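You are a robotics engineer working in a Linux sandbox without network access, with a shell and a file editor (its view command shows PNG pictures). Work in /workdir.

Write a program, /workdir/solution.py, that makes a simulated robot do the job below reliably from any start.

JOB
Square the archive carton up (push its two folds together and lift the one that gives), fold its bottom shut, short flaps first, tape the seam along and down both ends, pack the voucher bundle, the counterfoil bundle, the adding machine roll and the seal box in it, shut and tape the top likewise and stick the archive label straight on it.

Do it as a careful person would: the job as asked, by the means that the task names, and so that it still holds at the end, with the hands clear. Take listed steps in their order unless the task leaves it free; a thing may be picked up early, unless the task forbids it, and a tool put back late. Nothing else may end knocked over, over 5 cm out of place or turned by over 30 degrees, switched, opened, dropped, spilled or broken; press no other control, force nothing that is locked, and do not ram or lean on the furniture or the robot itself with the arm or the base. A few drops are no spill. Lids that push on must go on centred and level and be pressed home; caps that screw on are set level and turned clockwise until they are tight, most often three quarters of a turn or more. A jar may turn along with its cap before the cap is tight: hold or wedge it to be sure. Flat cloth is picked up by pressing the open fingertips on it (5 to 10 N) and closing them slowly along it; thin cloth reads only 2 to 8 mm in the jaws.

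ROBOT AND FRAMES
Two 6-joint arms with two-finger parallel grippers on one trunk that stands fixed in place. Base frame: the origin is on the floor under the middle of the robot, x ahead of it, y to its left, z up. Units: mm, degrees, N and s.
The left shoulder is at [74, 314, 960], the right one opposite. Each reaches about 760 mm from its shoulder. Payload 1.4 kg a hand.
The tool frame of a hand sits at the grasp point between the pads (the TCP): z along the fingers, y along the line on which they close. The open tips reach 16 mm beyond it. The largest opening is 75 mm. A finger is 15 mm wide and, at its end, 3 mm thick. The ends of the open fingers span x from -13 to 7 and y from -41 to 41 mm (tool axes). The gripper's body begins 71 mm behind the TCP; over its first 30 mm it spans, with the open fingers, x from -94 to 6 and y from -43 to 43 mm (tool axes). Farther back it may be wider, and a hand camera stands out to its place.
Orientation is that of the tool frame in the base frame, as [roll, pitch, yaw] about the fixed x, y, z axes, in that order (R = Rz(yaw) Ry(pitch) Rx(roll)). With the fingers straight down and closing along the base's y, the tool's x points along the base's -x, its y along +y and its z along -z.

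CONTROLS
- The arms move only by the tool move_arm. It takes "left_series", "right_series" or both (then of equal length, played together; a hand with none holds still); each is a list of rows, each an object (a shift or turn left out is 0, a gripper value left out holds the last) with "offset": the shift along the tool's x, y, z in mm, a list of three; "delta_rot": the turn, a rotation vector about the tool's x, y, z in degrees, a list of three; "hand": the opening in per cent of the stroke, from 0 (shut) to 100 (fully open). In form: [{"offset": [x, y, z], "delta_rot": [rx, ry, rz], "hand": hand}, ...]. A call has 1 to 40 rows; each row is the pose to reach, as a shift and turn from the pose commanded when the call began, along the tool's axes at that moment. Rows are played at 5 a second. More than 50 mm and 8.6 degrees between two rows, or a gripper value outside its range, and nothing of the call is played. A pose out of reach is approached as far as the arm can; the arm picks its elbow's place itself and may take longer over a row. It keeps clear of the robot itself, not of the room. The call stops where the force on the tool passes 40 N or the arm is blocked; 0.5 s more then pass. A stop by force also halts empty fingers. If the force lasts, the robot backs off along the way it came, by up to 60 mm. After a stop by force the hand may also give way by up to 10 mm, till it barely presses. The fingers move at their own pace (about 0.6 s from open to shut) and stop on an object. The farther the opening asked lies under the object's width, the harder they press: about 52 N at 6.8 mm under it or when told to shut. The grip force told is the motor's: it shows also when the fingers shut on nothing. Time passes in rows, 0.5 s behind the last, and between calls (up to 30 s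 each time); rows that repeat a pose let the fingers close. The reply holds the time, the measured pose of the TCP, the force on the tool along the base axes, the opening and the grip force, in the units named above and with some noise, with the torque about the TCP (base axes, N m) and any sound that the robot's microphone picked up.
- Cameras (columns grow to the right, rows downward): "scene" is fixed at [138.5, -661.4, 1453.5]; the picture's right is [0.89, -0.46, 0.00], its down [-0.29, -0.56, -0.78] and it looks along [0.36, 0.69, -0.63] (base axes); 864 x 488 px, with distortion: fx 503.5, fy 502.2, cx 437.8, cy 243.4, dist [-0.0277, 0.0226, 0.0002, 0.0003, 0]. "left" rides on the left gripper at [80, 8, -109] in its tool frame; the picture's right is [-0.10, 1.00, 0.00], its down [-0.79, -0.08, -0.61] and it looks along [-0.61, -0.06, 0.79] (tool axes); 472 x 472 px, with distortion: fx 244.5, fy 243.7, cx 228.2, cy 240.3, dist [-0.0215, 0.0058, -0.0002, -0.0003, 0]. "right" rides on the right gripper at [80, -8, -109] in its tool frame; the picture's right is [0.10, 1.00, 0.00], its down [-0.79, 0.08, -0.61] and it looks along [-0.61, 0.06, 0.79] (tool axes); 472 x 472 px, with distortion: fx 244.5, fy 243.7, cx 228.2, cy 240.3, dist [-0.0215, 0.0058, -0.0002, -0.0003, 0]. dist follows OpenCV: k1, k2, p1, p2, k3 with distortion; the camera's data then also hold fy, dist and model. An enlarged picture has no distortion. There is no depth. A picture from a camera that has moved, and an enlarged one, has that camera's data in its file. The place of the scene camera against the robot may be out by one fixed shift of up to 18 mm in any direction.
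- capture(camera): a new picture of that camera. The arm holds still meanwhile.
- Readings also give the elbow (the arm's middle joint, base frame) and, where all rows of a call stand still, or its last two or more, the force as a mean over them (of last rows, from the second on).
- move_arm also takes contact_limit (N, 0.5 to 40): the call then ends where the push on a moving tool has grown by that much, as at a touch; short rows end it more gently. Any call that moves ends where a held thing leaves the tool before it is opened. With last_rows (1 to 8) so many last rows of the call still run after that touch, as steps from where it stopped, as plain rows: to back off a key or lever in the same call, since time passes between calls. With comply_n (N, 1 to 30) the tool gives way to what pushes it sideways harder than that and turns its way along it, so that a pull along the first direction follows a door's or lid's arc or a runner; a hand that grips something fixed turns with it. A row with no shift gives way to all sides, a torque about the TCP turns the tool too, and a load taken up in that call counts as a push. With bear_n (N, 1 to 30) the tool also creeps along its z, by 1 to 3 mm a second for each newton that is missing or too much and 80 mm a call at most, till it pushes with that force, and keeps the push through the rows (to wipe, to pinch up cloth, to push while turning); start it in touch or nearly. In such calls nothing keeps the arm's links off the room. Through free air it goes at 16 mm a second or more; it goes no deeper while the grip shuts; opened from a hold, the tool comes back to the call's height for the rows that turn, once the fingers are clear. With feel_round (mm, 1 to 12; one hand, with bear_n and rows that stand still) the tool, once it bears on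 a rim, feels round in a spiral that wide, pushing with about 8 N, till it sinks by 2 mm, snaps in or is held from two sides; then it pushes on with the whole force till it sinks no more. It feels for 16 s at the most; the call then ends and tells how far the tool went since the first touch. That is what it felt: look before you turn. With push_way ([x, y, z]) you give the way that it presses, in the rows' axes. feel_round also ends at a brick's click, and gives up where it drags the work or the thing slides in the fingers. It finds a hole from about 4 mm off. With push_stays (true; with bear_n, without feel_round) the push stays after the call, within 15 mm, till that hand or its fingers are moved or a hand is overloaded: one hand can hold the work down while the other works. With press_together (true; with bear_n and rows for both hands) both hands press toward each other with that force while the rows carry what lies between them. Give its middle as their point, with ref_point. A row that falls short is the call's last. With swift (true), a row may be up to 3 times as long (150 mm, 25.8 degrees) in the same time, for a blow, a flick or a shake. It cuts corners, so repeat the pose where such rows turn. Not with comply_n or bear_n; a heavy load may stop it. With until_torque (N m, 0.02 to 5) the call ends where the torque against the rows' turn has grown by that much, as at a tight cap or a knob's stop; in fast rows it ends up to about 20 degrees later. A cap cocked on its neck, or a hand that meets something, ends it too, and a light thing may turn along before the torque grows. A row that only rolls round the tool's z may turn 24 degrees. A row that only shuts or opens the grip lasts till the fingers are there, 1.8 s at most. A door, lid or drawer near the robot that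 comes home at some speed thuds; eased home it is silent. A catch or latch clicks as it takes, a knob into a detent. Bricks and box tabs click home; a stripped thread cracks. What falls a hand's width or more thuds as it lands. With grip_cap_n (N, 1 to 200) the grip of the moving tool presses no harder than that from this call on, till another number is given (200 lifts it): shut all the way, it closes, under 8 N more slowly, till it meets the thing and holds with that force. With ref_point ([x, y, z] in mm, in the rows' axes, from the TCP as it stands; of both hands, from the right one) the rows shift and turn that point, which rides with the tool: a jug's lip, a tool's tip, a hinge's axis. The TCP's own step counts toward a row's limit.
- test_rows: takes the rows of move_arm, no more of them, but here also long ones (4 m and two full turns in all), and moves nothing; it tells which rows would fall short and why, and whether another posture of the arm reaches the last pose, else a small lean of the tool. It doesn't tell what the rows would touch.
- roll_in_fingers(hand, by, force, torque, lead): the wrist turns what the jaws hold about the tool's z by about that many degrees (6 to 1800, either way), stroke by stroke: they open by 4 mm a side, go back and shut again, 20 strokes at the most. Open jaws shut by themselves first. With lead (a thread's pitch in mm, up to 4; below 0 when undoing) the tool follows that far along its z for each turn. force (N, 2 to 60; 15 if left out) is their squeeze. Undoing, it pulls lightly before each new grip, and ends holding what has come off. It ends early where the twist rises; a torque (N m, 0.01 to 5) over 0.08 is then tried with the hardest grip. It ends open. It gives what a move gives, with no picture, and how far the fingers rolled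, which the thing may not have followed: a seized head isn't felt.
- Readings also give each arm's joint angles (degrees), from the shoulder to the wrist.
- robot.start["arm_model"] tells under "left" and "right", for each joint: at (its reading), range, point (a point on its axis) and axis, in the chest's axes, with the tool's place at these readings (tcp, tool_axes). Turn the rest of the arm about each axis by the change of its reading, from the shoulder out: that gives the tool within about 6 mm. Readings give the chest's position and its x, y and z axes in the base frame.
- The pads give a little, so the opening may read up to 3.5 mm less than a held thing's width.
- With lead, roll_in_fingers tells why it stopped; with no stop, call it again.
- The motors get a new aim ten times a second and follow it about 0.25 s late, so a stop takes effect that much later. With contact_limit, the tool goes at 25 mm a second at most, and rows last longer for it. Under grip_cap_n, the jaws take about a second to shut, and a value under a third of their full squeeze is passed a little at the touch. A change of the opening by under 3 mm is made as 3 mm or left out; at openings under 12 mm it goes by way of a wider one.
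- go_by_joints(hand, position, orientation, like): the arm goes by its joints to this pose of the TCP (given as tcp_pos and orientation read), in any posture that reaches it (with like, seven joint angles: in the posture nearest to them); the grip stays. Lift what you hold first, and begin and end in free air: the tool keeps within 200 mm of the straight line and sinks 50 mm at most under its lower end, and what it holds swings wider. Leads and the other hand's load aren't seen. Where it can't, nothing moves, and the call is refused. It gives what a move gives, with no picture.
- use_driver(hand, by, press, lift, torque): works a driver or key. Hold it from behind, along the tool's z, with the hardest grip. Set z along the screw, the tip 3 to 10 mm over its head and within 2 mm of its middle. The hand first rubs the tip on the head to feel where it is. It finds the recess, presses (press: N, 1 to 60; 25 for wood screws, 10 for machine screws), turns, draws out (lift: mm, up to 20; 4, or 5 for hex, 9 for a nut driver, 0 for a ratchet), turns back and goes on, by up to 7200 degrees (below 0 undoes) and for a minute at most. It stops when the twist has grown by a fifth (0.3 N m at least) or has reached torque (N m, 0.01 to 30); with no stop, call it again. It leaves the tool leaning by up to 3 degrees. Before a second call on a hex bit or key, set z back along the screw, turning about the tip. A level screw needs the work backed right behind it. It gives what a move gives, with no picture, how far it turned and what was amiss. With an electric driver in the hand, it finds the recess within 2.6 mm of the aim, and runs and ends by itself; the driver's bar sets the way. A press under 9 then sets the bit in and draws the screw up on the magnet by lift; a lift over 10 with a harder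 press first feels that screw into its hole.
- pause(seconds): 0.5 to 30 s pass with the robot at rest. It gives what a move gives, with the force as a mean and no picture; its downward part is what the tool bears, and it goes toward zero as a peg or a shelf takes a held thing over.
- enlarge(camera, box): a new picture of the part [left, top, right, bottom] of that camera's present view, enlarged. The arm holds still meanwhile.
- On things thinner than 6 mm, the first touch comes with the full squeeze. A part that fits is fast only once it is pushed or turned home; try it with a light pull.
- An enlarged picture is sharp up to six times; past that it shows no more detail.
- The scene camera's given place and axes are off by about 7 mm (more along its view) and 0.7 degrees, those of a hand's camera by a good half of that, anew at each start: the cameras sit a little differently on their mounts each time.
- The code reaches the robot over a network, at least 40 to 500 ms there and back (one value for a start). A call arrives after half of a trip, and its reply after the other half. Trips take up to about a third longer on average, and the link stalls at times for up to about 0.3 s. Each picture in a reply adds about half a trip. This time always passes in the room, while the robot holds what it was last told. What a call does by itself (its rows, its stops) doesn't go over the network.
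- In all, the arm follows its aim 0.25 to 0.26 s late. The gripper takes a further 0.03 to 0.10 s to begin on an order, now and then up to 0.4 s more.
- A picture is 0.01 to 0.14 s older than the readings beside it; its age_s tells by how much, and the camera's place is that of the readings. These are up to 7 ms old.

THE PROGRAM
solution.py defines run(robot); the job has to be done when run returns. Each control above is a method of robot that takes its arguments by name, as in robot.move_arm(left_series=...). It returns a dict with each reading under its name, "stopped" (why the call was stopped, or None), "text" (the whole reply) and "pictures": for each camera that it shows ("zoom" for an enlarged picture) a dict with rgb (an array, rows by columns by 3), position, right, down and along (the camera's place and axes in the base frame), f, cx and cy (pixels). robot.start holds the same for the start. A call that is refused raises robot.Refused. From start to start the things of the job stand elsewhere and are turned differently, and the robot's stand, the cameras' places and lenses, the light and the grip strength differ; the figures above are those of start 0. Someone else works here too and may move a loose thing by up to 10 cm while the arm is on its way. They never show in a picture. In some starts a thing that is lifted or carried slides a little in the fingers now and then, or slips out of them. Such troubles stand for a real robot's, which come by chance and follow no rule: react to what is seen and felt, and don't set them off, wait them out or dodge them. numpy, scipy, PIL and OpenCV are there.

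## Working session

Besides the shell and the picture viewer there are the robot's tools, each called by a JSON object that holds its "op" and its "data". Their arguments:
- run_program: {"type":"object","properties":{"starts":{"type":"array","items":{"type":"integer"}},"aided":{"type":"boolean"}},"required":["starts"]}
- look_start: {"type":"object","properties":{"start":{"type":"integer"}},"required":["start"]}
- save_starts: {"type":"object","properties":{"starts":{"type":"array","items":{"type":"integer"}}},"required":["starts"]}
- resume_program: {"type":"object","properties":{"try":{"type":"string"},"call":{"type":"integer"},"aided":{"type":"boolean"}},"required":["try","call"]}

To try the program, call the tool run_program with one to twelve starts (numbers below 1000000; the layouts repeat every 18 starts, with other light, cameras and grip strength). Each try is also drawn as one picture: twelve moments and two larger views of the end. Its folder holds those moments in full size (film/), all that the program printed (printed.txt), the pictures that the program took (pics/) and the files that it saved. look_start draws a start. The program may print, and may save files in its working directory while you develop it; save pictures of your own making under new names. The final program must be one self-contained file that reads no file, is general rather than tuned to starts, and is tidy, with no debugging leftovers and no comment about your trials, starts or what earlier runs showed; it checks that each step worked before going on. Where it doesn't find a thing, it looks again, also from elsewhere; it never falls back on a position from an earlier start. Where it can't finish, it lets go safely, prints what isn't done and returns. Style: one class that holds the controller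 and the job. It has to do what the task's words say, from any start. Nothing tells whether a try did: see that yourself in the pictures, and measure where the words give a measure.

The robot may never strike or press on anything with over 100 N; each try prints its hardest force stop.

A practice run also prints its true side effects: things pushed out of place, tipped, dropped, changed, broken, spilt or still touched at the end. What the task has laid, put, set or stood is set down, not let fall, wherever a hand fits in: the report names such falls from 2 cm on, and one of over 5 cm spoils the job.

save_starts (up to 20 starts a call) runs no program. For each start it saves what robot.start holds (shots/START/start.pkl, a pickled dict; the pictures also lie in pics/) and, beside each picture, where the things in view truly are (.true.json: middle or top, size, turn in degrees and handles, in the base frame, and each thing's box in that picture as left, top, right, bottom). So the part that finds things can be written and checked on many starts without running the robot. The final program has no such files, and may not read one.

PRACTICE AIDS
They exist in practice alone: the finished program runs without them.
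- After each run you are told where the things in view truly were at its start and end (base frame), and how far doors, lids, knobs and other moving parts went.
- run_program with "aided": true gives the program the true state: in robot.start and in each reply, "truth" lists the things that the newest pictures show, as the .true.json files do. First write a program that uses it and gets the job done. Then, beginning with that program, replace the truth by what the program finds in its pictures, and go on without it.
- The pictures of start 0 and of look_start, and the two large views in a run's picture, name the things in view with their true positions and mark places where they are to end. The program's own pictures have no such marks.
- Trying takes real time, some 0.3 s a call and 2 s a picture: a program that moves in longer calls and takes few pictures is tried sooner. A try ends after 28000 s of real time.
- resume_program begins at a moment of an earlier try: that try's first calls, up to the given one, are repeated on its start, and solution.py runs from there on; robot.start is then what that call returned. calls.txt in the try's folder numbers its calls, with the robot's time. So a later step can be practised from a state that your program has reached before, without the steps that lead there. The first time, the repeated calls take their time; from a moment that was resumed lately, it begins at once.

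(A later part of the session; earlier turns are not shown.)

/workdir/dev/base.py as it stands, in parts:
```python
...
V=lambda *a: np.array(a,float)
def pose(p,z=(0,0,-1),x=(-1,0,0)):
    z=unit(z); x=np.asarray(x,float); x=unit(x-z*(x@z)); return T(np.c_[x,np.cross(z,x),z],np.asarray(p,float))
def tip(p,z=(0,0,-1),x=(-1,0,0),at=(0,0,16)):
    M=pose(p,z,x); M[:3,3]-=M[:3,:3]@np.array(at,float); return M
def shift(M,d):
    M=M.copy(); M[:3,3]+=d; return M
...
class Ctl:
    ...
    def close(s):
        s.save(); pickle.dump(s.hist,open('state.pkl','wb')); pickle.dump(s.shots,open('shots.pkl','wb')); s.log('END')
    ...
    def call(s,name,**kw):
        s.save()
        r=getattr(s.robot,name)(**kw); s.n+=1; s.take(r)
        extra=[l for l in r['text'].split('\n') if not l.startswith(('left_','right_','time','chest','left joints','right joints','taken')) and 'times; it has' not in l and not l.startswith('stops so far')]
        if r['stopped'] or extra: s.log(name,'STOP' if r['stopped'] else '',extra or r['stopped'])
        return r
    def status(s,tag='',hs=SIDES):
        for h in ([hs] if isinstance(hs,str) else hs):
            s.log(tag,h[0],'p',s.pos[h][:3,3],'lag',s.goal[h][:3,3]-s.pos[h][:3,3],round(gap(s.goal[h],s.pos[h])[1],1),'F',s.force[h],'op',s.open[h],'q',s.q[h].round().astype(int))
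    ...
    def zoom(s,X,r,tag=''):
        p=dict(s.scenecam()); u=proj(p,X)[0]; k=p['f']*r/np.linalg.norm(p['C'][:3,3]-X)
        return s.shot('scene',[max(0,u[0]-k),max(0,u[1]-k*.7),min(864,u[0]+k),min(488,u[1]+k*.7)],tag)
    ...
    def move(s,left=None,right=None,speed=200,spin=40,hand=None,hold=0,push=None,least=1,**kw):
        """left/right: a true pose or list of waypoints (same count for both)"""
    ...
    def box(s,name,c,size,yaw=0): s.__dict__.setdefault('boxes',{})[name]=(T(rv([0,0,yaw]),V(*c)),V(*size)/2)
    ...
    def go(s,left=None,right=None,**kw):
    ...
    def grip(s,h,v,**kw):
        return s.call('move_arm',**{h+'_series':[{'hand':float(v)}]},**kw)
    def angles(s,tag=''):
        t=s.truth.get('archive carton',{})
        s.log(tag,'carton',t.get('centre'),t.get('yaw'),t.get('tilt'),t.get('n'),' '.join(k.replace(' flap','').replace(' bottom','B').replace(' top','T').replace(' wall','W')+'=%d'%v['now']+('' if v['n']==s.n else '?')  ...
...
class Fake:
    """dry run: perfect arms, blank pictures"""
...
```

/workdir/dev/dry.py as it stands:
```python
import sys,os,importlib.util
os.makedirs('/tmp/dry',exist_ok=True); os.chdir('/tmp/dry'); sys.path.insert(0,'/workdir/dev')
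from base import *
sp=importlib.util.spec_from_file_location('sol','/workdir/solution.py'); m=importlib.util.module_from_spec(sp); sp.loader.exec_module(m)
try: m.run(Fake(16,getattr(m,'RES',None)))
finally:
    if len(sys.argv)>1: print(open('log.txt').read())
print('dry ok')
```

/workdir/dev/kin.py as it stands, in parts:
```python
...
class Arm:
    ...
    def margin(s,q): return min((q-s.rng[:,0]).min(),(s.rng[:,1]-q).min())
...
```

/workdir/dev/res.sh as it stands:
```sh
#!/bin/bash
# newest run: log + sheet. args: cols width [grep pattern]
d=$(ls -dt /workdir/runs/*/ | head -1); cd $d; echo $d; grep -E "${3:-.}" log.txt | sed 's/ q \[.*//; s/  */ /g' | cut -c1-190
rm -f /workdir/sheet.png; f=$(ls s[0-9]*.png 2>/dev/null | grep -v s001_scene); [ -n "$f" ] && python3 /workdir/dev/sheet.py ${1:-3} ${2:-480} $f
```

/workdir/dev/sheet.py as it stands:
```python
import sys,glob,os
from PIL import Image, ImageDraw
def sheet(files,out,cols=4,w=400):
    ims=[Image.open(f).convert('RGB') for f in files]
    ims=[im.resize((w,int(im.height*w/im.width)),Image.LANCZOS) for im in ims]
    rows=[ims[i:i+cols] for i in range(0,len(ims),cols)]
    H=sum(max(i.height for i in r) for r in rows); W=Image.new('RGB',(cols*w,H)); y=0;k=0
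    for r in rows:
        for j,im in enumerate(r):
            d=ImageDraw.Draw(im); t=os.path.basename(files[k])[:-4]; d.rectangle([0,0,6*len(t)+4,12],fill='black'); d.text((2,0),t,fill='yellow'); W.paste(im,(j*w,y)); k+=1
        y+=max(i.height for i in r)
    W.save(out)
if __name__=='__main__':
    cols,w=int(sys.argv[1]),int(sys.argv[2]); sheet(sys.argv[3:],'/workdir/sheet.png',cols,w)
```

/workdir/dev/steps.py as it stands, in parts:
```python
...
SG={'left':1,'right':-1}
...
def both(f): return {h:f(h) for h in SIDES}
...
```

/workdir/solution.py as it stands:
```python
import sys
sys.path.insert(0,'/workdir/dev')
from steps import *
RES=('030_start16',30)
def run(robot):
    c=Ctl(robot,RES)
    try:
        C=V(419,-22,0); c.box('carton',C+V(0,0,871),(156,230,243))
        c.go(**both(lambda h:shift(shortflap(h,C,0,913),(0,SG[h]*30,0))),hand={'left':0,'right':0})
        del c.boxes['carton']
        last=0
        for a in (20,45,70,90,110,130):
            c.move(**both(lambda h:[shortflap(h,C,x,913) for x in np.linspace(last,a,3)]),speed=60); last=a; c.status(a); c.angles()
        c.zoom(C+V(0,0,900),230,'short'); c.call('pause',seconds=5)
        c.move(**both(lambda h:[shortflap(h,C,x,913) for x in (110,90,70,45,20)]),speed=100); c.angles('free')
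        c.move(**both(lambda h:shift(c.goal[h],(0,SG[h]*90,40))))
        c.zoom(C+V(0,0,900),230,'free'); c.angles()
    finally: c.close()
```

{"op": "resume_program", "data": {"try": "030_start16", "call": 30, "aided": true}}

```text
start 16: the program ran to its end; ended at 90 s after 12 calls; force stops 0; side effects: none; picture: runs/031_start16/film.png
truly, at the start (base frame, mm): archive carton middle [480.0, -10.0, 752.0], turned -90.0 degrees; voucher bundle middle [394.0, 282.0, 776.0], turned -99.0 degrees; archive carton inside top [440.0, -10.0, 828.0], turned -90.0 degrees; counterfoil bundle middle [590.0, 251.0, 774.0], turned -99.0 degrees; adding machine roll middle [499.0, 310.0, 781.0], turned -99.0 degrees; seal box middle [485.0, 223.0, 777.0], turned -99.0 degrees; archive label middle [413.0, -400.0, 837.0], turned -90.0 degrees; label feeder middle [439.0, -400.0, 799.0], turned -90.0 degrees; tape board middle [495.0, -470.0, 764.0], turned -90.0 degrees; red tape gun middle [559.0, -472.0, 791.0], turned -90.0 degrees; archive carton right bottom flap middle [400.0, -195.0, 754.0], turned to -0.0 degrees (shut 90.0, open 0.0); archive carton back bottom flap middle [396.0, -160.0, 761.0], turned to 0.0 degrees (shut 90.0, open 0.0); goods board middle [495.0, 266.0, 764.0], turned -99.0 degrees; archive carton back wall middle [480.0, -160.0, 761.0], turned to 178.0 degrees (shut 90.0, open 0.0)
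truly, at the end (base frame, mm): archive carton middle [343.0, -48.0, 871.0], turned -85.0 degrees; voucher bundle middle [394.0, 282.0, 776.0], turned -99.0 degrees; archive carton inside top [420.0, -41.0, 911.0], turned -85.0 degrees; counterfoil bundle middle [590.0, 251.0, 774.0], turned -99.0 degrees; adding machine roll middle [499.0, 310.0, 781.0], turned -99.0 degrees; seal box middle [485.0, 223.0, 777.0], turned -99.0 degrees; archive label middle [413.0, -400.0, 837.0], turned -90.0 degrees; archive carton right bottom flap middle [429.0, -132.0, 942.0], turned to 39.5 degrees (shut 90.0, open 0.0); archive carton left bottom flap middle [411.0, 58.0, 950.0], turned to 12.6 degrees (shut 90.0, open 0.0); archive carton right wall middle [429.0, -157.0, 871.0], turned to 86.6 degrees (shut 90.0, open 0.0); archive carton left wall middle [410.0, 66.0, 871.0], turned to 86.6 degrees (shut 90.0, open 0.0); archive carton front bottom flap middle [342.0, -48.0, 955.0], turned to -1.4 degrees (shut 90.0, open 0.0); archive carton back bottom flap middle [498.0, -43.0, 955.0], turned to -1.5 degrees (shut 90.0, open 0.0); archive carton right top flap middle [429.0, -157.0, 791.0], turned to -0.0 degrees (shut 90.0, open 0.0); archive carton back wall middle [497.0, -43.0, 871.0], turned to 93.4 degrees (shut 90.0, open 0.0); archive carton left top flap middle [410.0, 66.0, 791.0], turned to -0.0 degrees (shut 90.0, open 0.0)
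truly, parts that move: archive carton right bottom flap turns from 90 (shut) to 0 (open) degrees: -0 at the start, -0 to 69.5 on the way, 39.5 at the end; archive carton back bottom flap turns from 90 (shut) to 0 (open) degrees: 0 at the start, -7.6 to 3.3 on the way, -1.5 at the end; archive carton back wall turns from 90 (shut) to 0 (open) degrees: 178 at the start, 89 to 178 on the way, 93.4 at the end; archive carton right wall turns from 90 (shut) to 0 (open) degrees: 91 at the start, 83.1 to 91 on the way, 86.6 at the end; archive carton right top flap turns from 90 (shut) to 0 (open) degrees: -0 at the start, -0 to -0 on the way, -0 at the end; archive carton back top flap turns from 90 (shut) to 0 (open) degrees: -0 at the start, -0 to -0 on the way, -0 at the end; archive carton left bottom flap turns from 90 (shut) to 0 (open) degrees: -0 at the start, -0 to 27.4 on the way, 12.6 at the end; archive carton left wall turns from 90 (shut) to 0 (open) degrees: 91 at the start, 83.1 to 91 on the way, 86.6 at the end
```

```bash
cd /workdir; dev/res.sh 2 620
```

```text
/workdir/runs/031_start16/
[32 t=71] 20 l p [417.4 91.7 975.8] lag [ -1.1 -10.3 -1. ] 1.9 F [-1.1 3. 0.3] op 0.0
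[32 t=71] 20 r p [ 416. -137.3 974.6] lag [ 0.2 11.9 0.2] 2.3 F [-0.5 -2.8 0.8] op 0.0
[32 t=71] carton [344.0, -18.0, 871.0] -87.0 90 32 backB=1 backT=0? backW=95 frontB=0 frontT=0? leftB=12 leftT=0 leftW=84 rightB=11 rightT=0 rightW=84
[33 t=73] 45 l p [420.4 87.2 965.8] lag [ -4.1 -25.5 -2. ] 5.5 F [2.9 5.3 2.5] op 0.0
[33 t=73] 45 r p [ 417.1 -132.2 964.7] lag [-0.8 26.4 -0.9] 5.7 F [ 0.3 -5.7 2.3] op 0.0
[33 t=73] carton [344.0, -18.0, 871.0] -87.0 90 33 backB=1 backT=0? backW=95 frontB=0 frontT=0? leftB=18 leftT=0 leftW=84 rightB=18 rightT=0 rightW=84
[34 t=74] 70 l p [426.7 86.7 951.9] lag [-10.4 -38.2 -6.4] 8.4 F [1.8 8. 4.9] op 0.0
[34 t=74] 70 r p [ 420. -119.9 952.9] lag [-3.7 27.4 -7.4] 5.9 F [-1.4 -6.8 4.3] op 0.0
[34 t=74] carton [344.0, -18.0, 871.0] -87.0 90 34 backB=-1 backT=0? backW=95 frontB=0 frontT=0? leftB=24 leftT=0 leftW=84 rightB=41 rightT=0 rightW=84
[35 t=76] 90 l p [432.2 88. 940.4] lag [-15.9 -43.6 -12.5] 9.8 F [ 0.4 10.1 6.8] op 0.0
[35 t=76] 90 r p [ 424.1 -114.5 945.1] lag [ -7.9 26.2 -17.2] 5.9 F [-1.4 -7.4 8.2] op 0.0
[35 t=76] carton [347.0, -19.0, 871.0] -87.0 90 35 backB=-6 backT=0? backW=96 frontB=0 frontT=0? leftB=26 leftT=0 leftW=83 rightB=55 rightT=0 rightW=83
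[36 t=77] 110 l p [442.7 89.5 932.2] lag [-26.5 -43. -22.3] 10.6 F [ 0.5 10. 9.7] op 0.0
[36 t=77] 110 r p [ 432.9 -112.8 939. ] lag [-16.6 22.3 -29.1] 6.9 F [-2.9 -7.5 10.6] op 0.0
[36 t=77] carton [357.0, -20.0, 871.0] -87.0 90 36 backB=-7 backT=0? backW=96 frontB=0 frontT=0? leftB=27 leftT=0 leftW=83 rightB=62 rightT=0 rightW=83
[37 t=79] 130 l p [456.5 88.5 928.4] lag [-40.2 -33.9 -34.6] 12.1 F [-0.3 10. 13.3] op 0.0
[37 t=79] 130 r p [ 446. -114.7 933.2] lag [-29.7 16. -39.4] 9.2 F [-2.4 -6.2 13.4] op 0.0
[37 t=79] carton [371.0, -25.0, 871.0] -87.0 91 37 backB=-4 backT=0? backW=94 frontB=-2 frontT=0? leftB=26 leftT=0 leftW=86 rightB=69 rightT=0 rightW=86
[40 t=87] free carton [343.0, -48.0, 871.0] -85.0 90 40 backB=-1 backT=0? backW=93 frontB=-1 frontT=0? leftB=12 leftT=0 leftW=86 rightB=43 rightT=0 rightW=86
[42 t=89] carton [343.0, -48.0, 871.0] -85.0 90 42 backB=-1 backT=0? backW=93 frontB=-1 frontT=0? leftB=12 leftT=0 leftW=86 rightB=39 rightT=0 rightW=86
[42 t=89] END
```

View /workdir/sheet.png

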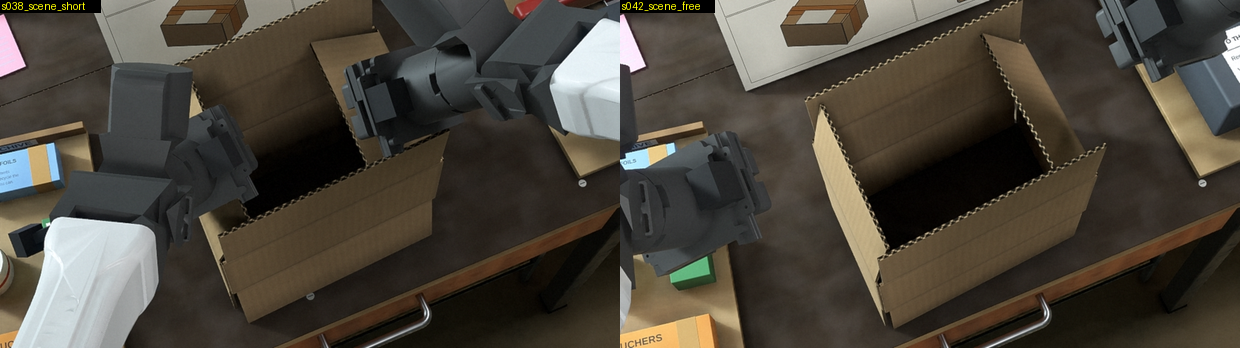

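```bash
cd /workdir
ls runs/00[1-9]*/ | grep -i -E "png" | head -70 | tr '\n' ' '; ls runs/016*/ runs/017*/; cat runs/017*/solution.py
```

```text
film.png film.png film.png film.png film.png s002_scene.png s004_right.png s006_right.png s008_right.png s010_right.png s012_right.png s014_right.png s016_right.png s018_right.png s020_right.png s022_right.png s024_right.png s026_right.png s028_right.png s030_right.png s032_right.png s034_right.png s036_right.png s038_right.png s041_left.png s043_left.png s045_left.png s047_left.png s049_left.png s051_left.png s053_left.png s055_left.png s057_left.png s059_left.png s061_left.png s063_left.png s065_left.png s067_left.png s069_left.png s071_left.png s073_left.png s075_left.png film.png s001_scene.png s003_scene_open0.png s005_scene_shut.png s008_scene_open1.png s010_scene_open2.png s013_right.png s014_right.png s016_right.png s017_right.png s019_right.png s020_right.png film.png s001_scene.png s004_scene_open0.png s006_scene_shut.png s009_scene_open1.png s011_scene_open2.png s013_scene_gun.png s015_right.png s016_right.png s018_right.png s019_right.png s021_right.png s022_right.png film.png s001_scene.png s004_scene_a.png runs/016_start16/:
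calls.txt
film
film.png
log.txt
pics
printed.txt
s001_scene.png
s004_right.png
s007_right.png
s010_right.png
s011_scene.png
s013_right.png
s014_scene.png
s015_left.png
shots.pkl
solution.py
state.pkl

runs/017_start16/:
calls.txt
film
film.png
log.txt
pics
printed.txt
s023_scene_laid.png
s025_scene_lift.png
s026_scene.png
shots.pkl
solution.py
state.pkl
import sys
sys.path.insert(0,'/workdir/dev')
from base import *
RES=('016_start16',15)
def run(robot):
    c=Ctl(robot,RES)
    try:
        b=np.radians(20); GT=pose((-193,33,16),(np.sin(b),0,-np.cos(b)),(1,0,0)); a=c.arm['right']
        a.weight=3.9; a.com=at(inv(GT),(-125,45,0)); a.point=at(inv(GT),(0,0,0))
        def G(p,lam): return T(rv([-lam,0,0])@np.array([[0,0,-1],[0,-1,0],[-1,0,0.]]),p)@GT
        def st(t):
            M=c.pos['right']@inv(GT); c.log(t,'roller',M[:3,3],'u',M[:3,0]*57.3,'w',M[:3,2]*57.3,'F',c.force['right'],'T',c.torque['right']*100); c.angles()
        c.move(right=G((480,-245,860),15),left=tip((480,80,800),(.2,-.6,-1)),least=4); st('up')
        c.move(right=G((480,-245,790),15),left=tip((480,80,757),(.2,-.6,-1)),speed=80,push={'left':(0,0,-10)}); st('near')
        c.move(right=G((480,-245,775),15),speed=30,push={'right':(0,0,-6)},least=5,hold=3); st('press')
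        for y in (-225,-195,-155,-115):
            c.move(right=G((480,y,775),15),speed=40); st(y)
        c.zoom(V(480,-180,780),160,'laid')
        c.move(right=G((480,-105,790),15),speed=40,push=False); st('lift')
        c.zoom(V(480,-180,780),160,'lift'); c.shot('scene')
    finally: c.close()
```

```bash
cd /workdir; python3 dev/sheet.py 3 500 runs/008*/s013_scene_gun.png runs/016*/s004_right.png runs/016*/s015_left.png runs/016*/s014_scene.png runs/017*/s023_scene_laid.png runs/017*/s025_scene_lift.png; cat runs/017*/log.txt | cut -c1-170
```

```text
[16 t=26] up roller [ 475.7 -243.7  855.4] u [ -1.1 -14.5 -55.4] w [-57.3   0.    1.1] F [ 0.6  1.2 -3.2] T [18. 10.  0.]
[16 t=26]  carton [480.0, -10.0, 752.0] -90.0 0 16 backB=0? backW=178 frontB=0 frontT=0 leftB=0 leftT=0 leftW=2 rightB=0?
[17 t=28] near roller [ 473.9 -243.6  785.7] u [ -1.2 -14.6 -55.4] w [-57.3   0.    1.3] F [ 1.   0.8 -3.4] T [17. 14. -2.]
[17 t=28]  carton [480.0, -10.0, 752.0] -90.0 0 17 backB=0? backW=178 frontB=0 frontT=0 leftB=0 leftT=0 leftW=2 rightB=0?
[18 t=30] press roller [ 477.  -245.4  774.1] u [ -0.5 -14.9 -55.3] w [-57.3  -0.4   0.6] F [-1.1 -0.3  3.2] T [ 1. 13.  3.]
[18 t=30]  carton [480.0, -10.0, 752.0] -90.0 0 18 backB=0? backW=178 frontB=0 frontT=0 leftB=0 leftT=0 leftW=2 rightB=0?
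[19 t=32] -225 roller [ 477.1 -234.4  773.9] u [ -0.7 -16.1 -55. ] w [-57.3   0.5   0.6] F [-1.2 -2.3  0.7] T [-13.   0.   1.]
[19 t=32]  carton [480.0, -10.0, 752.0] -90.0 0 19 backB=0? backW=178 frontB=0 frontT=0 leftB=0 leftT=0 leftW=2 rightB=0?
[20 t=33] -195 roller [ 477.2 -204.4  773.9] u [ -0.4 -16.1 -55. ] w [-57.3   0.4   0.3] F [-0.4 -1.6  0.9] T [-13.  -1.  -2.]
[20 t=33]  carton [480.0, -10.0, 752.0] -90.0 0 20 backB=0? backW=178 frontB=0 frontT=0 leftB=0 leftT=0 leftW=2 rightB=0?
[21 t=35] -155 roller [ 476.9 -166.6  773.8] u [ -0.7 -16.6 -54.8] w [-57.3   0.2   0.7] F [-0.9 -1.7  2.5] T [-11.   5.   1.]
[21 t=35]  carton [480.0, -10.0, 752.0] -90.0 0 21 backB=0? backW=178 frontB=0 frontT=0 leftB=0 leftT=0 leftW=2 rightB=0?
[22 t=37] -115 roller [ 477.5 -128.1  773.8] u [ -0.6 -16.8 -54.8] w [-57.3   0.4   0.5] F [-0.6 -1.5  1.7] T [-13.   4.   2.]
[22 t=37]  carton [480.0, -10.0, 752.0] -90.0 0 22 backB=0? backW=178 frontB=0 frontT=0 leftB=0 leftT=0 leftW=2 rightB=0?
[24 t=40] lift roller [ 477.  -104.4  786.3] u [ -0.3 -14.8 -55.3] w [-57.3  -0.1   0.4] F [ 0.2 -1.1 -5.1] T [17.  8.  1.]
[24 t=40]  carton [480.0, -10.0, 752.0] -90.0 0 24 backB=0? backW=178 frontB=0 frontT=0 leftB=0 leftT=0 leftW=2 rightB=0?
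[26 t=40] END
```

View /workdir/sheet.png

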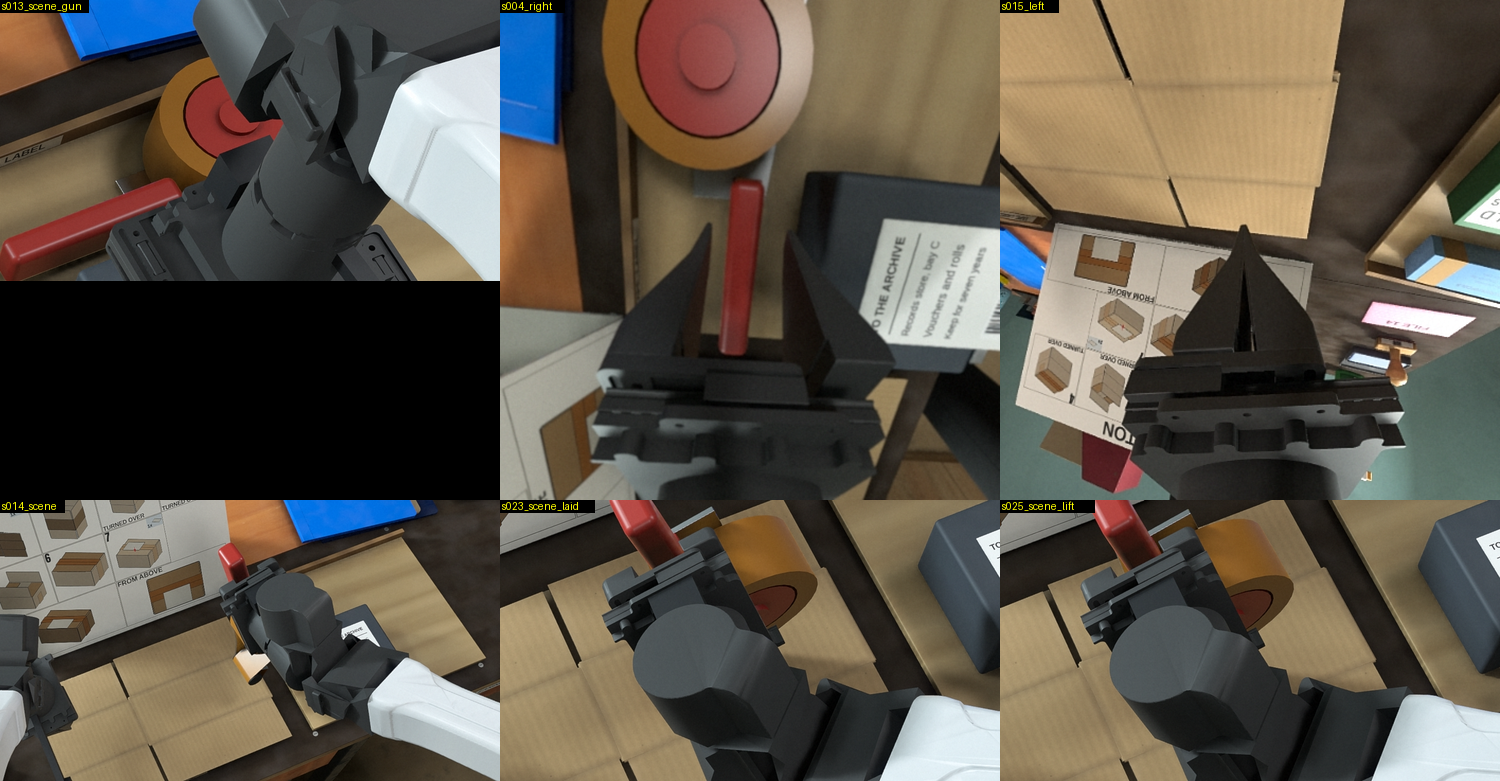

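```bash
cd /workdir; python3 dev/sheet.py 3 520 runs/008*/s015_right.png runs/008*/s016_right.png runs/008*/s018_right.png runs/008*/s019_right.png runs/008*/s021_right.png runs/008*/s022_right.png
```

```text
(no output)
```

View /workdir/sheet.png

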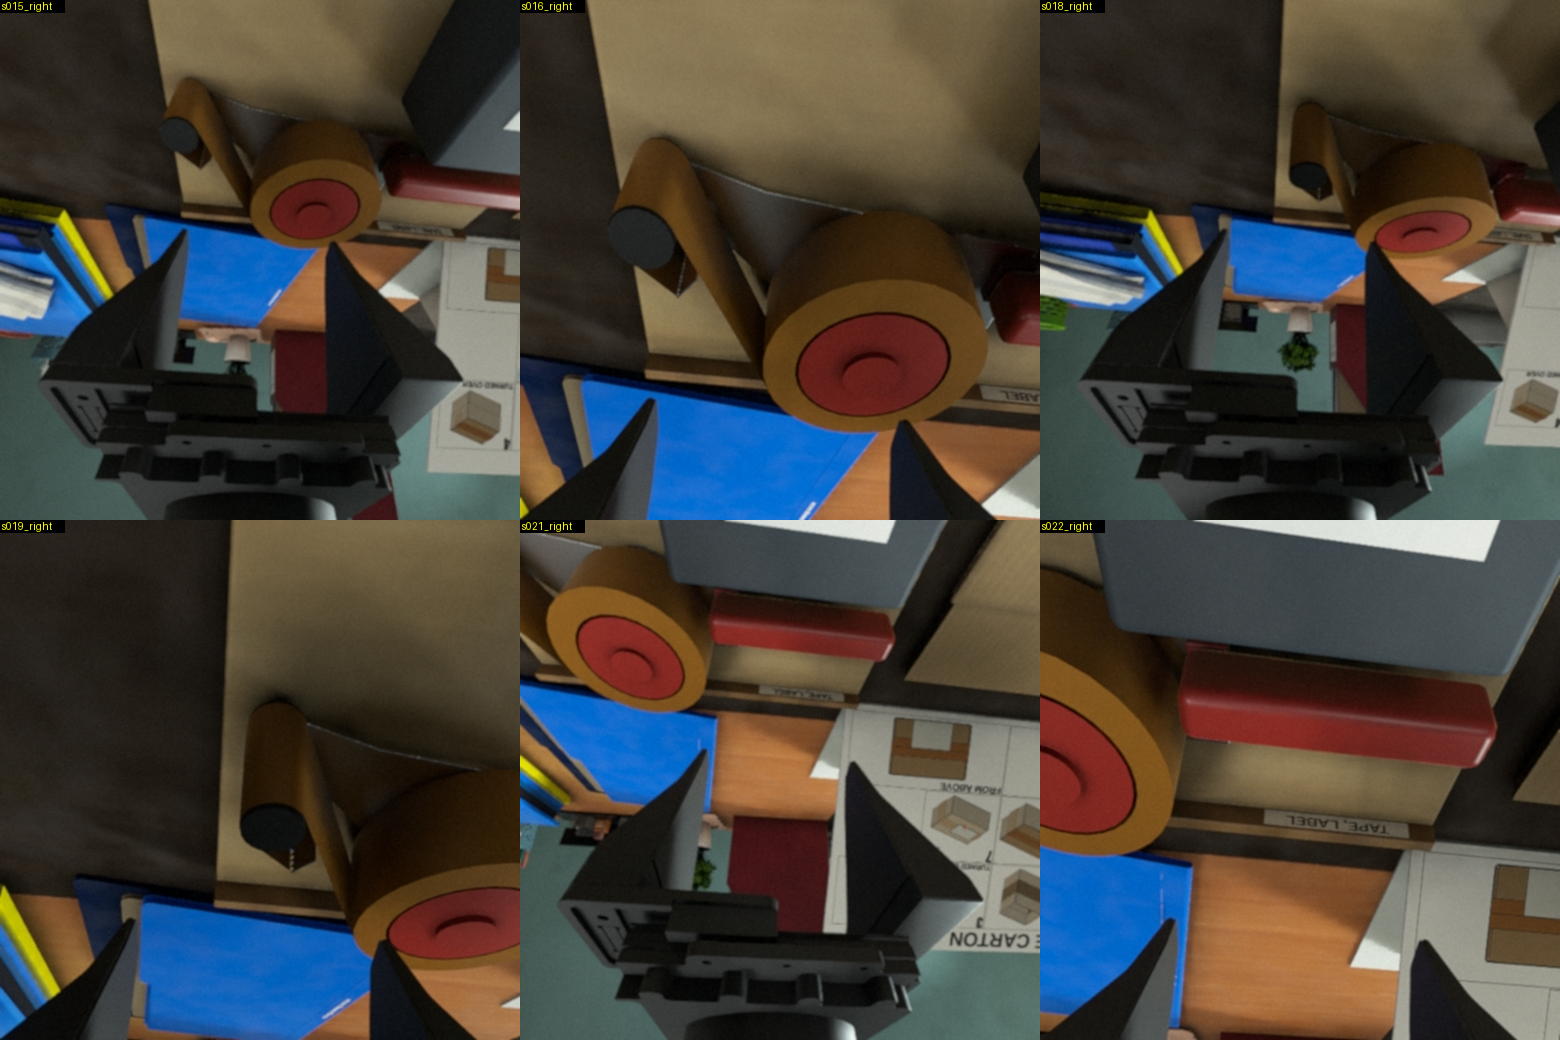

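```bash
cd /workdir; cat >> dev/steps.py <<'E'
def flap(C,n,half,zh,a,r,side=0):
    """point on a flap's outer face and its inward normal; n = outward wall normal"""
    a=np.radians(a); n=V(*n); out=n*np.cos(a)+V(0,0,np.sin(a)); up=V(0,0,np.cos(a))-n*np.sin(a)
    return C+n*half+V(0,0,zh)+up*r+out*2.5+side*V(-n[1],n[0],0),-out
def hinge(a,k=.007,f=.09): return f+k*min(a,40)
E
cat > solution.py <<'E'
import sys
sys.path.insert(0,'/workdir/dev')
from steps import *
RES=('030_start16',30)
def run(robot):
    c=Ctl(robot,RES)
    try:
        C=V(419,-22,0); c.box('carton',C+V(0,0,871),(156,230,243))
        def S(h,a):
            p,n=flap(C,(0,SG[h],0),111.5,913,a,58); l=np.radians(38)
            return tip(p,(.15,-SG[h]*np.sin(l),-np.cos(l)),(0,SG[h],0),(0,0,14))
        F=lambda h,a:flap(C,(0,SG[h],0),111.5,913,a,58)[1]*hinge(a)/.058
        c.go(**both(lambda h:shift(S(h,0),(0,SG[h]*30,0))),hand={'left':0,'right':0})
        del c.boxes['carton']
        c.move(**both(lambda h:S(h,0)),speed=60)
        last=0
        for a in (20,45,70,95,122):
            c.move(**both(lambda h:[S(h,x) for x in np.linspace(last,a,4)[1:]]),speed=50,push=both(lambda h:F(h,a))); last=a; c.status(a); c.angles()
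        c.zoom(C+V(0,0,900),230,'short'); c.call('pause',seconds=3)
        c.move(**both(lambda h:[S(h,x) for x in (105,90,70,45)]),speed=100,push=False); c.angles('free')
        c.move(**both(lambda h:shift(c.goal[h],(0,SG[h]*90,60))))
        c.zoom(C+V(0,0,900),230,'free'); c.angles(); c.call('pause',seconds=10); c.angles()
    finally: c.close()
E
python3 dev/dry.py v | cut -c1-170 | grep -v " carton \[" | tail -5
```

```text
[37 t=12] 122 l p [398.8  77.2 865.4] lag [ 18.1 -29.7  29.9] 9.4 F [0 0 0] op 0.0 q [ 30  18 112  25  69 -57]
[37 t=12] 122 r p [ 401.5 -117.6  869. ] lag [15.4 26.  26.3] 8.3 F [0 0 0] op 0.0 q [ 23  17 112  32  66 -59]
[43 t=15] END

dry ok
```

{"op": "resume_program", "data": {"try": "030_start16", "call": 30, "aided": true}}

```text
start 16: the program ran to its end; ended at 98 s after 13 calls; force stops 0; side effects: none; picture: runs/032_start16/film.png
truly, at the start (base frame, mm): archive carton middle [480.0, -10.0, 752.0], turned -90.0 degrees; voucher bundle middle [394.0, 282.0, 776.0], turned -99.0 degrees; archive carton inside top [440.0, -10.0, 828.0], turned -90.0 degrees; counterfoil bundle middle [590.0, 251.0, 774.0], turned -99.0 degrees; adding machine roll middle [499.0, 310.0, 781.0], turned -99.0 degrees; seal box middle [485.0, 223.0, 777.0], turned -99.0 degrees; archive label middle [413.0, -400.0, 837.0], turned -90.0 degrees; label feeder middle [439.0, -400.0, 799.0], turned -90.0 degrees; tape board middle [495.0, -470.0, 764.0], turned -90.0 degrees; red tape gun middle [559.0, -472.0, 791.0], turned -90.0 degrees; archive carton right bottom flap middle [400.0, -195.0, 754.0], turned to -0.0 degrees (shut 90.0, open 0.0); archive carton back bottom flap middle [396.0, -160.0, 761.0], turned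 to 0.0 degrees (shut 90.0, open 0.0); goods board middle [495.0, 266.0, 764.0], turned -99.0 degrees; archive carton back wall middle [480.0, -160.0, 761.0], turned to 178.0 degrees (shut 90.0, open 0.0)
truly, at the end (base frame, mm): archive carton middle [343.0, -20.0, 871.0], turned -88.0 degrees; voucher bundle middle [394.0, 282.0, 776.0], turned -99.0 degrees; archive carton inside top [420.0, -17.0, 911.0], turned -88.0 degrees; counterfoil bundle middle [590.0, 251.0, 774.0], turned -99.0 degrees; adding machine roll middle [499.0, 310.0, 781.0], turned -99.0 degrees; seal box middle [485.0, 223.0, 777.0], turned -99.0 degrees; archive label middle [413.0, -400.0, 837.0], turned -90.0 degrees; archive carton left bottom flap middle [416.0, 53.0, 917.0], turned to 83.8 degrees (shut 90.0, open 0.0); archive carton right bottom flap middle [424.0, -94.0, 919.0], turned to 81.9 degrees (shut 90.0, open 0.0); archive carton left wall middle [416.0, 91.0, 871.0], turned to 87.6 degrees (shut 90.0, open 0.0); archive carton right wall middle [424.0, -132.0, 871.0], turned to 87.6 degrees (shut 90.0, open 0.0); archive carton front bottom flap middle [342.0, -20.0, 955.0], turned to -1.5 degrees (shut 90.0, open 0.0); archive carton back bottom flap middle [497.0, -21.0, 955.0], turned to -1.5 degrees (shut 90.0, open 0.0); archive carton left top flap middle [416.0, 91.0, 792.0], turned to -0.0 degrees (shut 90.0, open 0.0); archive carton right top flap middle [423.0, -132.0, 792.0], turned to -0.0 degrees (shut 90.0, open 0.0); archive carton back wall middle [497.0, -21.0, 871.0], turned to 92.4 degrees (shut 90.0, open 0.0)
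truly, parts that move: archive carton right bottom flap turns from 90 (shut) to 0 (open) degrees: -0 at the start, -0 to 139.7 on the way, 81.9 at the end; archive carton back bottom flap turns from 90 (shut) to 0 (open) degrees: 0 at the start, -3.4 to 1.5 on the way, -1.5 at the end; archive carton back wall turns from 90 (shut) to 0 (open) degrees: 178 at the start, 92.4 to 178 on the way, 92.4 at the end; archive carton left bottom flap turns from 90 (shut) to 0 (open) degrees: -0 at the start, -0 to 142.4 on the way, 83.8 at the end; archive carton front bottom flap turns from 90 (shut) to 0 (open) degrees: 0.1 at the start, -3.4 to 0.1 on the way, -1.5 at the end; archive carton left wall turns from 90 (shut) to 0 (open) degrees: 84.9 at the start, 84.9 to 87.6 on the way, 87.6 at the end; archive carton right wall turns from 90 (shut) to 0 (open) degrees: 84.9 at the start, 84.9 to 87.6 on the way, 87.6 at the end; archive carton left top flap turns from 90 (shut) to 0 (open) degrees: -0 at the start, -0 to -0 on the way, -0 at the end
```

```bash
cd /workdir; dev/res.sh 2 620
```

```text
/workdir/runs/032_start16/
[33 t=72] 20 l p [416.2 82.5 980.1] lag [ 0.7 -1.9 -0.8] 0.3 F [0.5 4.6 0.9] op 0.0
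[33 t=72] 20 r p [ 414.3 -126.1 979.7] lag [ 2.7 1.6 -0.4] 0.5 F [-1.9 -4.6 1. ] op 0.0
[33 t=72] carton [342.0, -18.0, 871.0] -87.0 90 33 backB=0 backT=0? backW=95 frontB=0 frontT=0? leftB=20 leftT=0 leftW=84 rightB=20 rightT=0 rightW=84
[34 t=74] 45 l p [415.1 59.4 964.9] lag [ 1.8 -0.6 1.8] 0.2 F [0.5 4.3 4. ] op 0.0
[34 t=74] 45 r p [ 415.7 -102.1 964.8] lag [ 1.3 -0.7 1.9] 0.5 F [ 1.4 -3.4 3.6] op 0.0
[34 t=74] carton [342.0, -18.0, 871.0] -87.0 90 34 backB=-1 backT=0? backW=95 frontB=-2 frontT=0? leftB=47 leftT=0 leftW=84 rightB=46 rightT=0 rightW=84
[35 t=75] 70 l p [417.6 48.8 949.8] lag [-0.7 -4.5 -3.7] 0.9 F [-0.9 4.1 7.3] op 0.0
[35 t=75] 70 r p [416.8 -91.4 947.4] lag [ 0.1 3. -1.4] 0.6 F [ 0.3 -2.9 6.7] op 0.0
[35 t=75] carton [345.0, -19.0, 871.0] -87.0 90 35 backB=-3 backT=0? backW=93 frontB=-3 frontT=0? leftB=67 leftT=0 leftW=86 rightB=67 rightT=0 rightW=86
[36 t=77] 95 l p [410.2 45.2 910.1] lag [ 6.7 -5.2 11.3] 2.9 F [ 0.2 -0.5 3.4] op 0.0
[36 t=77] 95 r p [411.4 -89.2 911.5] lag [5.5 5.2 9.8] 2.2 F [-2.5 0.3 3. ] op 0.0
[36 t=77] carton [344.0, -21.0, 871.0] -88.0 90 36 backB=-1 backT=0? backW=92 frontB=-1 frontT=0? leftB=114 leftT=0 leftW=87 rightB=109 rightT=0 rightW=87
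[37 t=78] 122 l p [407.8 56.9 884.6] lag [ 9.1 -9.4 10.7] 3.9 F [-0.8 -1.7 4.6] op 0.0
[37 t=78] 122 r p [ 413.1 -102.2 885. ] lag [ 3.9 10.7 10.3] 3.3 F [-1.3 0.9 2.5] op 0.0
[37 t=78] carton [344.0, -21.0, 871.0] -88.0 90 37 backB=-1 backT=0? backW=92 frontB=-2 frontT=0? leftB=142 leftT=0 leftW=87 rightB=139 rightT=0 rightW=87
[40 t=85] free carton [343.0, -20.0, 871.0] -88.0 90 40 backB=-1 backT=0? backW=92 frontB=-1 frontT=0? leftB=83 leftT=0 leftW=87 rightB=81 rightT=0 rightW=87
[42 t=86] carton [343.0, -20.0, 871.0] -88.0 90 42 backB=-1 backT=0? backW=92 frontB=-1 frontT=0? leftB=83 leftT=0 leftW=87 rightB=81 rightT=0 rightW=87
[43 t=98] carton [343.0, -20.0, 871.0] -88.0 90 43 backB=-1 backT=0? backW=92 frontB=-1 frontT=0? leftB=83 leftT=0 leftW=87 rightB=81 rightT=0 rightW=87
[43 t=98] END
```

View /workdir/sheet.png

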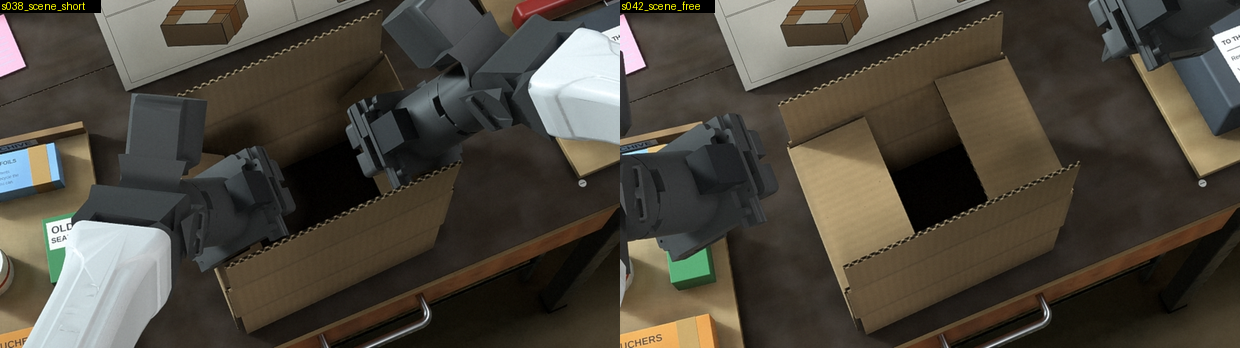

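```bash
cd /workdir
cat >> dev/steps.py <<'E'
def gunpose(C,psi,s,z,lam):
    return T(rv([0,0,psi]),C)@T(rv([-lam,0,0])@np.array([[0,0,-1],[0,-1,0],[-1,0,0.]]),(0,s,z))
def grasp(beta=0,u=-193): b=np.radians(beta); return pose((u,32,4),(np.sin(b),0,-np.cos(b)),(1,0,0))
E
cat > /tmp/t.py <<'E'
import sys; sys.path.insert(0,'/workdir/dev')
from steps import *
c=Ctl(Fake(16)); a=c.arm['right']
for beta in (0,12):
 for cx,cy in ((420,-20),(420,-120),(470,30),(355,-200),(355,30)):
  for psi in (0,15,30):
    out=[]; q=V(0,0,120,-30,90,0)
    for s,z,lam in ((-126,880,-5),(-110,932,0),(0,932,15),(113,932,30),(126,885,45),(140,870,25)):
        q,e=a.ik(gunpose(V(cx,cy,0),psi,s,z,lam)@grasp(beta),q); out.append('%4.0f'%(a.margin(q) if e<1 else -e))
        if s==-126: q0=q
        if s==126: q1=q
    print(beta,cx,cy,'%2d'%psi,*out,q0.round().astype(int),q1.round().astype(int))
E
cd /tmp; python3 t.py
```

```text
0 420 -20  0   25   39   28   18   16   18 [ 29 -26 150 -33 120   9] [ 71  63  41 -14 162 -41]
0 420 -20 15   31   42   47   30   26   29 [ 15 -17 144 -37  91   9] [ 76  43  79 -31 152 -41]
0 420 -20 30   42   49   50   43   37   42 [  8  -4 133 -40  69   9] [ 80  27 105 -42 141 -41]
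0 420 -120  0   22   34   38   23   19   22 [  1 -34 153 -29  92   9] [ 68  37  88 -35 159 -41]
0 420 -120 15   30   39   42   35   29   34 [ -8 -18 145 -37  68   9] [ 73  23 110 -44 149 -41]
0 420 -120 30   42   47   39   46   39   38 [-11  -3 133 -40  50   9] [ 77   9 131 -49 138 -41]
0 470 30  0   37   48   30  -14  -52   11 [ 33  -8 138 -39 124   9] [ 69  83   2   4 160 -41]
0 470 30 15   43   54   48   33   29   33 [ 22  -2 132 -40  98   9] [ 73  60  47 -17 149 -41]
0 470 30 30   49   62   62   47   41   47 [ 15   9 120 -39  76   9] [ 76  39  85 -34 137 -41]
0 355 -200  0   17   29   33   19   15   18 [-32 -49 158 -18  60   9] [ 72  19 117 -46 163 -41]
0 355 -200 15   25   33   30   29   22   28 [-33 -27 150 -33  43   9] [ 80   6 134 -49 156 -41]
0 355 -200 30   29   33   30   31   25   21 [-30 -10 140 -39  31   9] [ 88 -11 150 -49 149 -41]
0 355 30  0   23   30   16   10  -19 -562 [ 51 -32 152 -30 142   9] [ 79  83   2   5 170 -41]
0 355 30 15   25   38   33   21   18   20 [ 33 -27 150 -33 109   9] [ 84  52  62 -24 160 -41]
0 355 30 30   32   42   51   33   28   32 [ 21 -16 143 -37  82   9] [ 89  35  91 -37 150 -41]
12 420 -20  0   37   52   28  -14  -48 -521 [ 27 -26 138  -8 116  14] [ 71  76   2  50 168  -5]
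12 420 -20 15   42   55   45   26   19   26 [ 15 -17 133 -13  90   9] [ 76  49  56   9 159 -20]
12 420 -20 30   53   62   63   38   28   38 [  9  -4 122 -14  69   4] [ 81  29  91 -13 150 -28]
12 420 -120  0   34   47   37   19   13   20 [  0 -32 141  -7  90   9] [ 67  43  64  14 165 -12]
12 420 -120 15   42   52   55   30   21   31 [ -7 -18 133 -11  68   4] [ 73  25  95 -10 157 -23]
12 420 -120 30   49   56   51   42   31   43 [-10  -4 121 -11  51  -1] [ 78   9 118 -22 147 -29]
12 470 30  0   48   51   29  -66 -101  -50 [ 31 -10 127 -13 120  16] [ 68  66  27  28 166 -11]
12 470 30 15   54   67   46   24  -24   29 [ 21  -3 121 -16  96  10] [ 73  65  27  18 156 -24]
12 470 30 30   66   75   65   42   33   42 [ 15   8 109 -15  75   5] [ 76  43  69  -7 145 -30]
12 355 -200  0   30   42   39   16   10   17 [-30 -44 145   4  61   2] [ 71  21  97  12 168  -4]
12 355 -200 15   38   47   43   25   16   25 [-31 -27 137  -2  45  -4] [ 79   6 119  -8 162 -17]
12 355 -200 30   32   37   42   34   22   34 [-28 -12 126  -1  34 -10] [ 88 -10 136 -16 156 -23]
12 355 30  0   35   34   17  -55  -97  -36 [ 48 -32 140   0 137  21] [ 78  60  34  54 172  16]
12 355 30 15   36   51   32   18  -14 -527 [ 32 -27 139  -9 106  12] [ 84  75   2  46 166 -10]
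12 355 30 30   43   54   50   28   21   29 [ 21 -16 132 -13  81   7] [ 89  39  73  -1 157 -22]
```

```bash
cd /workdir; cat > solution.py <<'E'
import sys
sys.path.insert(0,'/workdir/dev')
from steps import *
RES=('032_start16',43)
def run(robot):
    c=Ctl(robot,RES)
    try:
        C=V(420,-20,0); c.box('carton',C+V(0,0,871),(156,230,243)); l=np.radians(40)
        def R(a,side): return tip(flap(C,(-1,0,0),77,917,a,58)[0]+V(0,side,0),(.35,np.sin(l),-np.cos(l)),(0,-1,0),(2,0,14))
        def L(a,side): return shift(tip(flap(C,(1,0,0),77,917,a,52)[0]+V(0,side,0),(0,-np.sin(l),-np.cos(l)),(0,1,0),(2,0,14)),(-22.5,0,0))
        F=lambda n,a,r:flap(C,(n,0,0),77,917,a,r)[1]*(.13+.004*min(a,50))/r*1000
        c.go(left=shift(L(0,0),(15,0,55)),right=shift(R(0,0),(-25,0,10)),hand={'left':60,'right':0})
        del c.boxes['carton']
        c.move(left=[shift(L(0,0),(15,0,0)),L(0,0)],right=[shift(R(0,0),(-15,0,0)),R(0,0)],speed=80)
        c.move(left=L(25,5),right=R(25,-5),speed=50,push={'left':F(1,25,52),'right':F(-1,25,58)}); c.status(25); c.angles()
        last=25
        for a,s in ((55,22),(90,40)):
            f=F(-1,a,58)+V(0,0,-7*(a==90))
            c.move(left=L(25,s),right=[R(x,-s) for x in np.linspace(last,a,3)[1:]],speed=50,push={'left':V(-max(f[0],1.5),0,-1),'right':f}); last=a; c.status(a); c.angles()
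        last=25
        for a,s in ((55,45),(90,60)):
            c.move(left=[L(x,s) for x in np.linspace(last,a,3)[1:]],speed=50,push={'left':F(1,a,52)+V(0,0,-9*(a==90))}); last=a; c.status(a); c.angles()
        c.move(right=shift(c.goal['right'],(0,-60,60)),push=False); c.status('held','left'); c.angles()
        c.box('carton',C+V(0,0,835),(156,230,170))
        G0=T(np.array([[0,1,0],[-1,0,0],[0,0,1.]]),V(510,-613,791)); g=G0@grasp()
        c.go(right=shift(g,(0,0,70)),hand={'right':55}); c.move(right=g,speed=80); c.grip('right',0); c.status('gun','right'); c.angles()
        c.zoom(C+V(0,0,900),230,'held')
    finally: c.close()
E
python3 dev/dry.py v | cut -c1-170 | grep -v " carton \[" | tail -15
```

```text
[43 t=0] END
Traceback (most recent call last):
  File "/workdir/dev/dry.py", line 5, in <module>
    try: m.run(Fake(16,getattr(m,'RES',None)))
         ~~~~~^^^^^^^^^^^^^^^^^^^^^^^^^^^^^^^^
  File "/workdir/solution.py", line 12, in run
    c.go(left=shift(L(0,0),(15,0,55)),right=shift(R(0,0),(-25,0,10)),hand={'left':60,'right':0})
    ~~~~^^^^^^^^^^^^^^^^^^^^^^^^^^^^^^^^^^^^^^^^^^^^^^^^^^^^^^^^^^^^^^^^^^^^^^^^^^^^^^^^^^^^^^^^
  File "/workdir/dev/base.py", line 153, in go
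    way={}; end={h:s.qg[h] if M is None else s.solve(h,M) for h,M in zip(SIDES,(left,right))}
                                             ~~~~~~~^^^^^
  File "/workdir/dev/base.py", line 131, in solve
    raise RuntimeError(f'unreachable {h} {M[:3,3]} {e:.1f} {q.round()}')
RuntimeError: unreachable left [ 492.   -12.5 1036. ] 7.2 [ 30.  47.  30.  77.  58. -55.]
```

```bash
cd /workdir; python3 - <<'E'
s=open('solution.py').read()
s=s.replace("tip(flap(C,(-1,0,0),77,917,a,58)[0]+V(0,side,0),(.35,","tip(flap(C,(1,0,0),77,917,a,58)[0]+V(max(0,10-a/3),side,0),(.3,")
s=s.replace("tip(flap(C,(1,0,0),77,917,a,52)[0]+V(0,side,0),(0,-np.sin(l),-np.cos(l)),(0,1,0),(2,0,14)),(-22.5,0,0))","tip(flap(C,(-1,0,0),77,917,a,52)[0]+V(0,side,0),(0,-np.sin(l),-np.cos(l)),(0,1,0),(2,0,14)),(22.5,0,0))")
s=s.replace("shift(L(0,0),(15,0,55)),right=shift(R(0,0),(-25,0,10))","shift(L(0,0),(-15,0,50)),right=shift(R(0,0),(10,-10,40))")
s=s.replace("[shift(L(0,0),(15,0,0)),L(0,0)],right=[shift(R(0,0),(-15,0,0)),R(0,0)]","[shift(L(0,0),(-15,0,0)),L(0,0)],right=[shift(R(0,0),(12,0,0)),R(0,0)]")
s=s.replace("F(1,25,52),'right':F(-1,25,58)","F(-1,25,52),'right':F(1,25,58)").replace("f=F(-1,a,58)","f=F(1,a,58)").replace("V(-max(f[0],1.5),0,-1)","V(max(-f[0],1.5),0,-1)").replace("F(1,a,52)+","F(-1,a,52)+")
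open('solution.py','w').write(s)
E
python3 dev/dry.py v | cut -c1-170 | grep -v " carton \[" | tail -15
```

```text
[46 t=7] 25 l p [405.8  -1.8 974. ] lag [-20.6  -5.7   3.2] 4.5 F [0 0 0] op 45.0 q [ 37  19  88  41  64 -48]
[46 t=7] 25 r p [447.7 -32.6 963.4] lag [24.3  0.6 18.6] 6.6 F [0 0 0] op 0.0 q [ 31  20  89  39  66 -55]
[47 t=8] 55 l p [402.7  12.7 977.2] lag [-17.5  -3.2  -0. ] 3.9 F [0 0 0] op 45.0 q [ 35  17  91  41  62 -50]
[47 t=8] 55 r p [414.2 -57.5 930.8] lag [32.2  8.5 33. ] 9.7 F [0 0 0] op 0.0 q [ 30  15 102  35  67 -55]
[48 t=10] 90 l p [392.3  29.9 974.9] lag [-7.1 -2.4  2.3] 1.6 F [0 0 0] op 45.0 q [ 33  15  93  44  60 -52]
[48 t=10] 90 r p [390.3 -96.4 871.1] lag [44.2 29.4 59.8] 15.5 F [0 0 0] op 0.0 q [ 28  16 114  29  69 -57]
[49 t=12] 55 l p [418.8  44.5 944. ] lag [-12.1 -12.1  16.9] 4.2 F [0 0 0] op 45.0 q [ 30  20  92  43  62 -55]
[49 t=12] 55 r p [390.3 -96.4 871.1] lag [44.2 29.4 59.8] 15.5 F [0 0 0] op 0.0 q [ 28  16 114  29  69 -57]
[50 t=14] 90 l p [383.   81.3 875.6] lag [ 34.5 -33.9  55.9] 15.0 F [0 0 0] op 45.0 q [ 28  25  99  46  62 -57]
[50 t=14] 90 r p [390.3 -96.4 871.1] lag [44.2 29.4 59.8] 15.5 F [0 0 0] op 0.0 q [ 28  16 114  29  69 -57]
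[51 t=15] held l p [383.   81.3 875.6] lag [ 34.5 -33.9  55.9] 15.0 F [0 0 0] op 45.0 q [ 28  25  99  46  62 -57]
[54 t=21] gun r p [ 542. -420.  795.] lag [0. 0. 0.] 0.0 F [0 0 0] op 0.0 q [ -8  58  61  62  91 -95]
[55 t=21] END

dry ok
```

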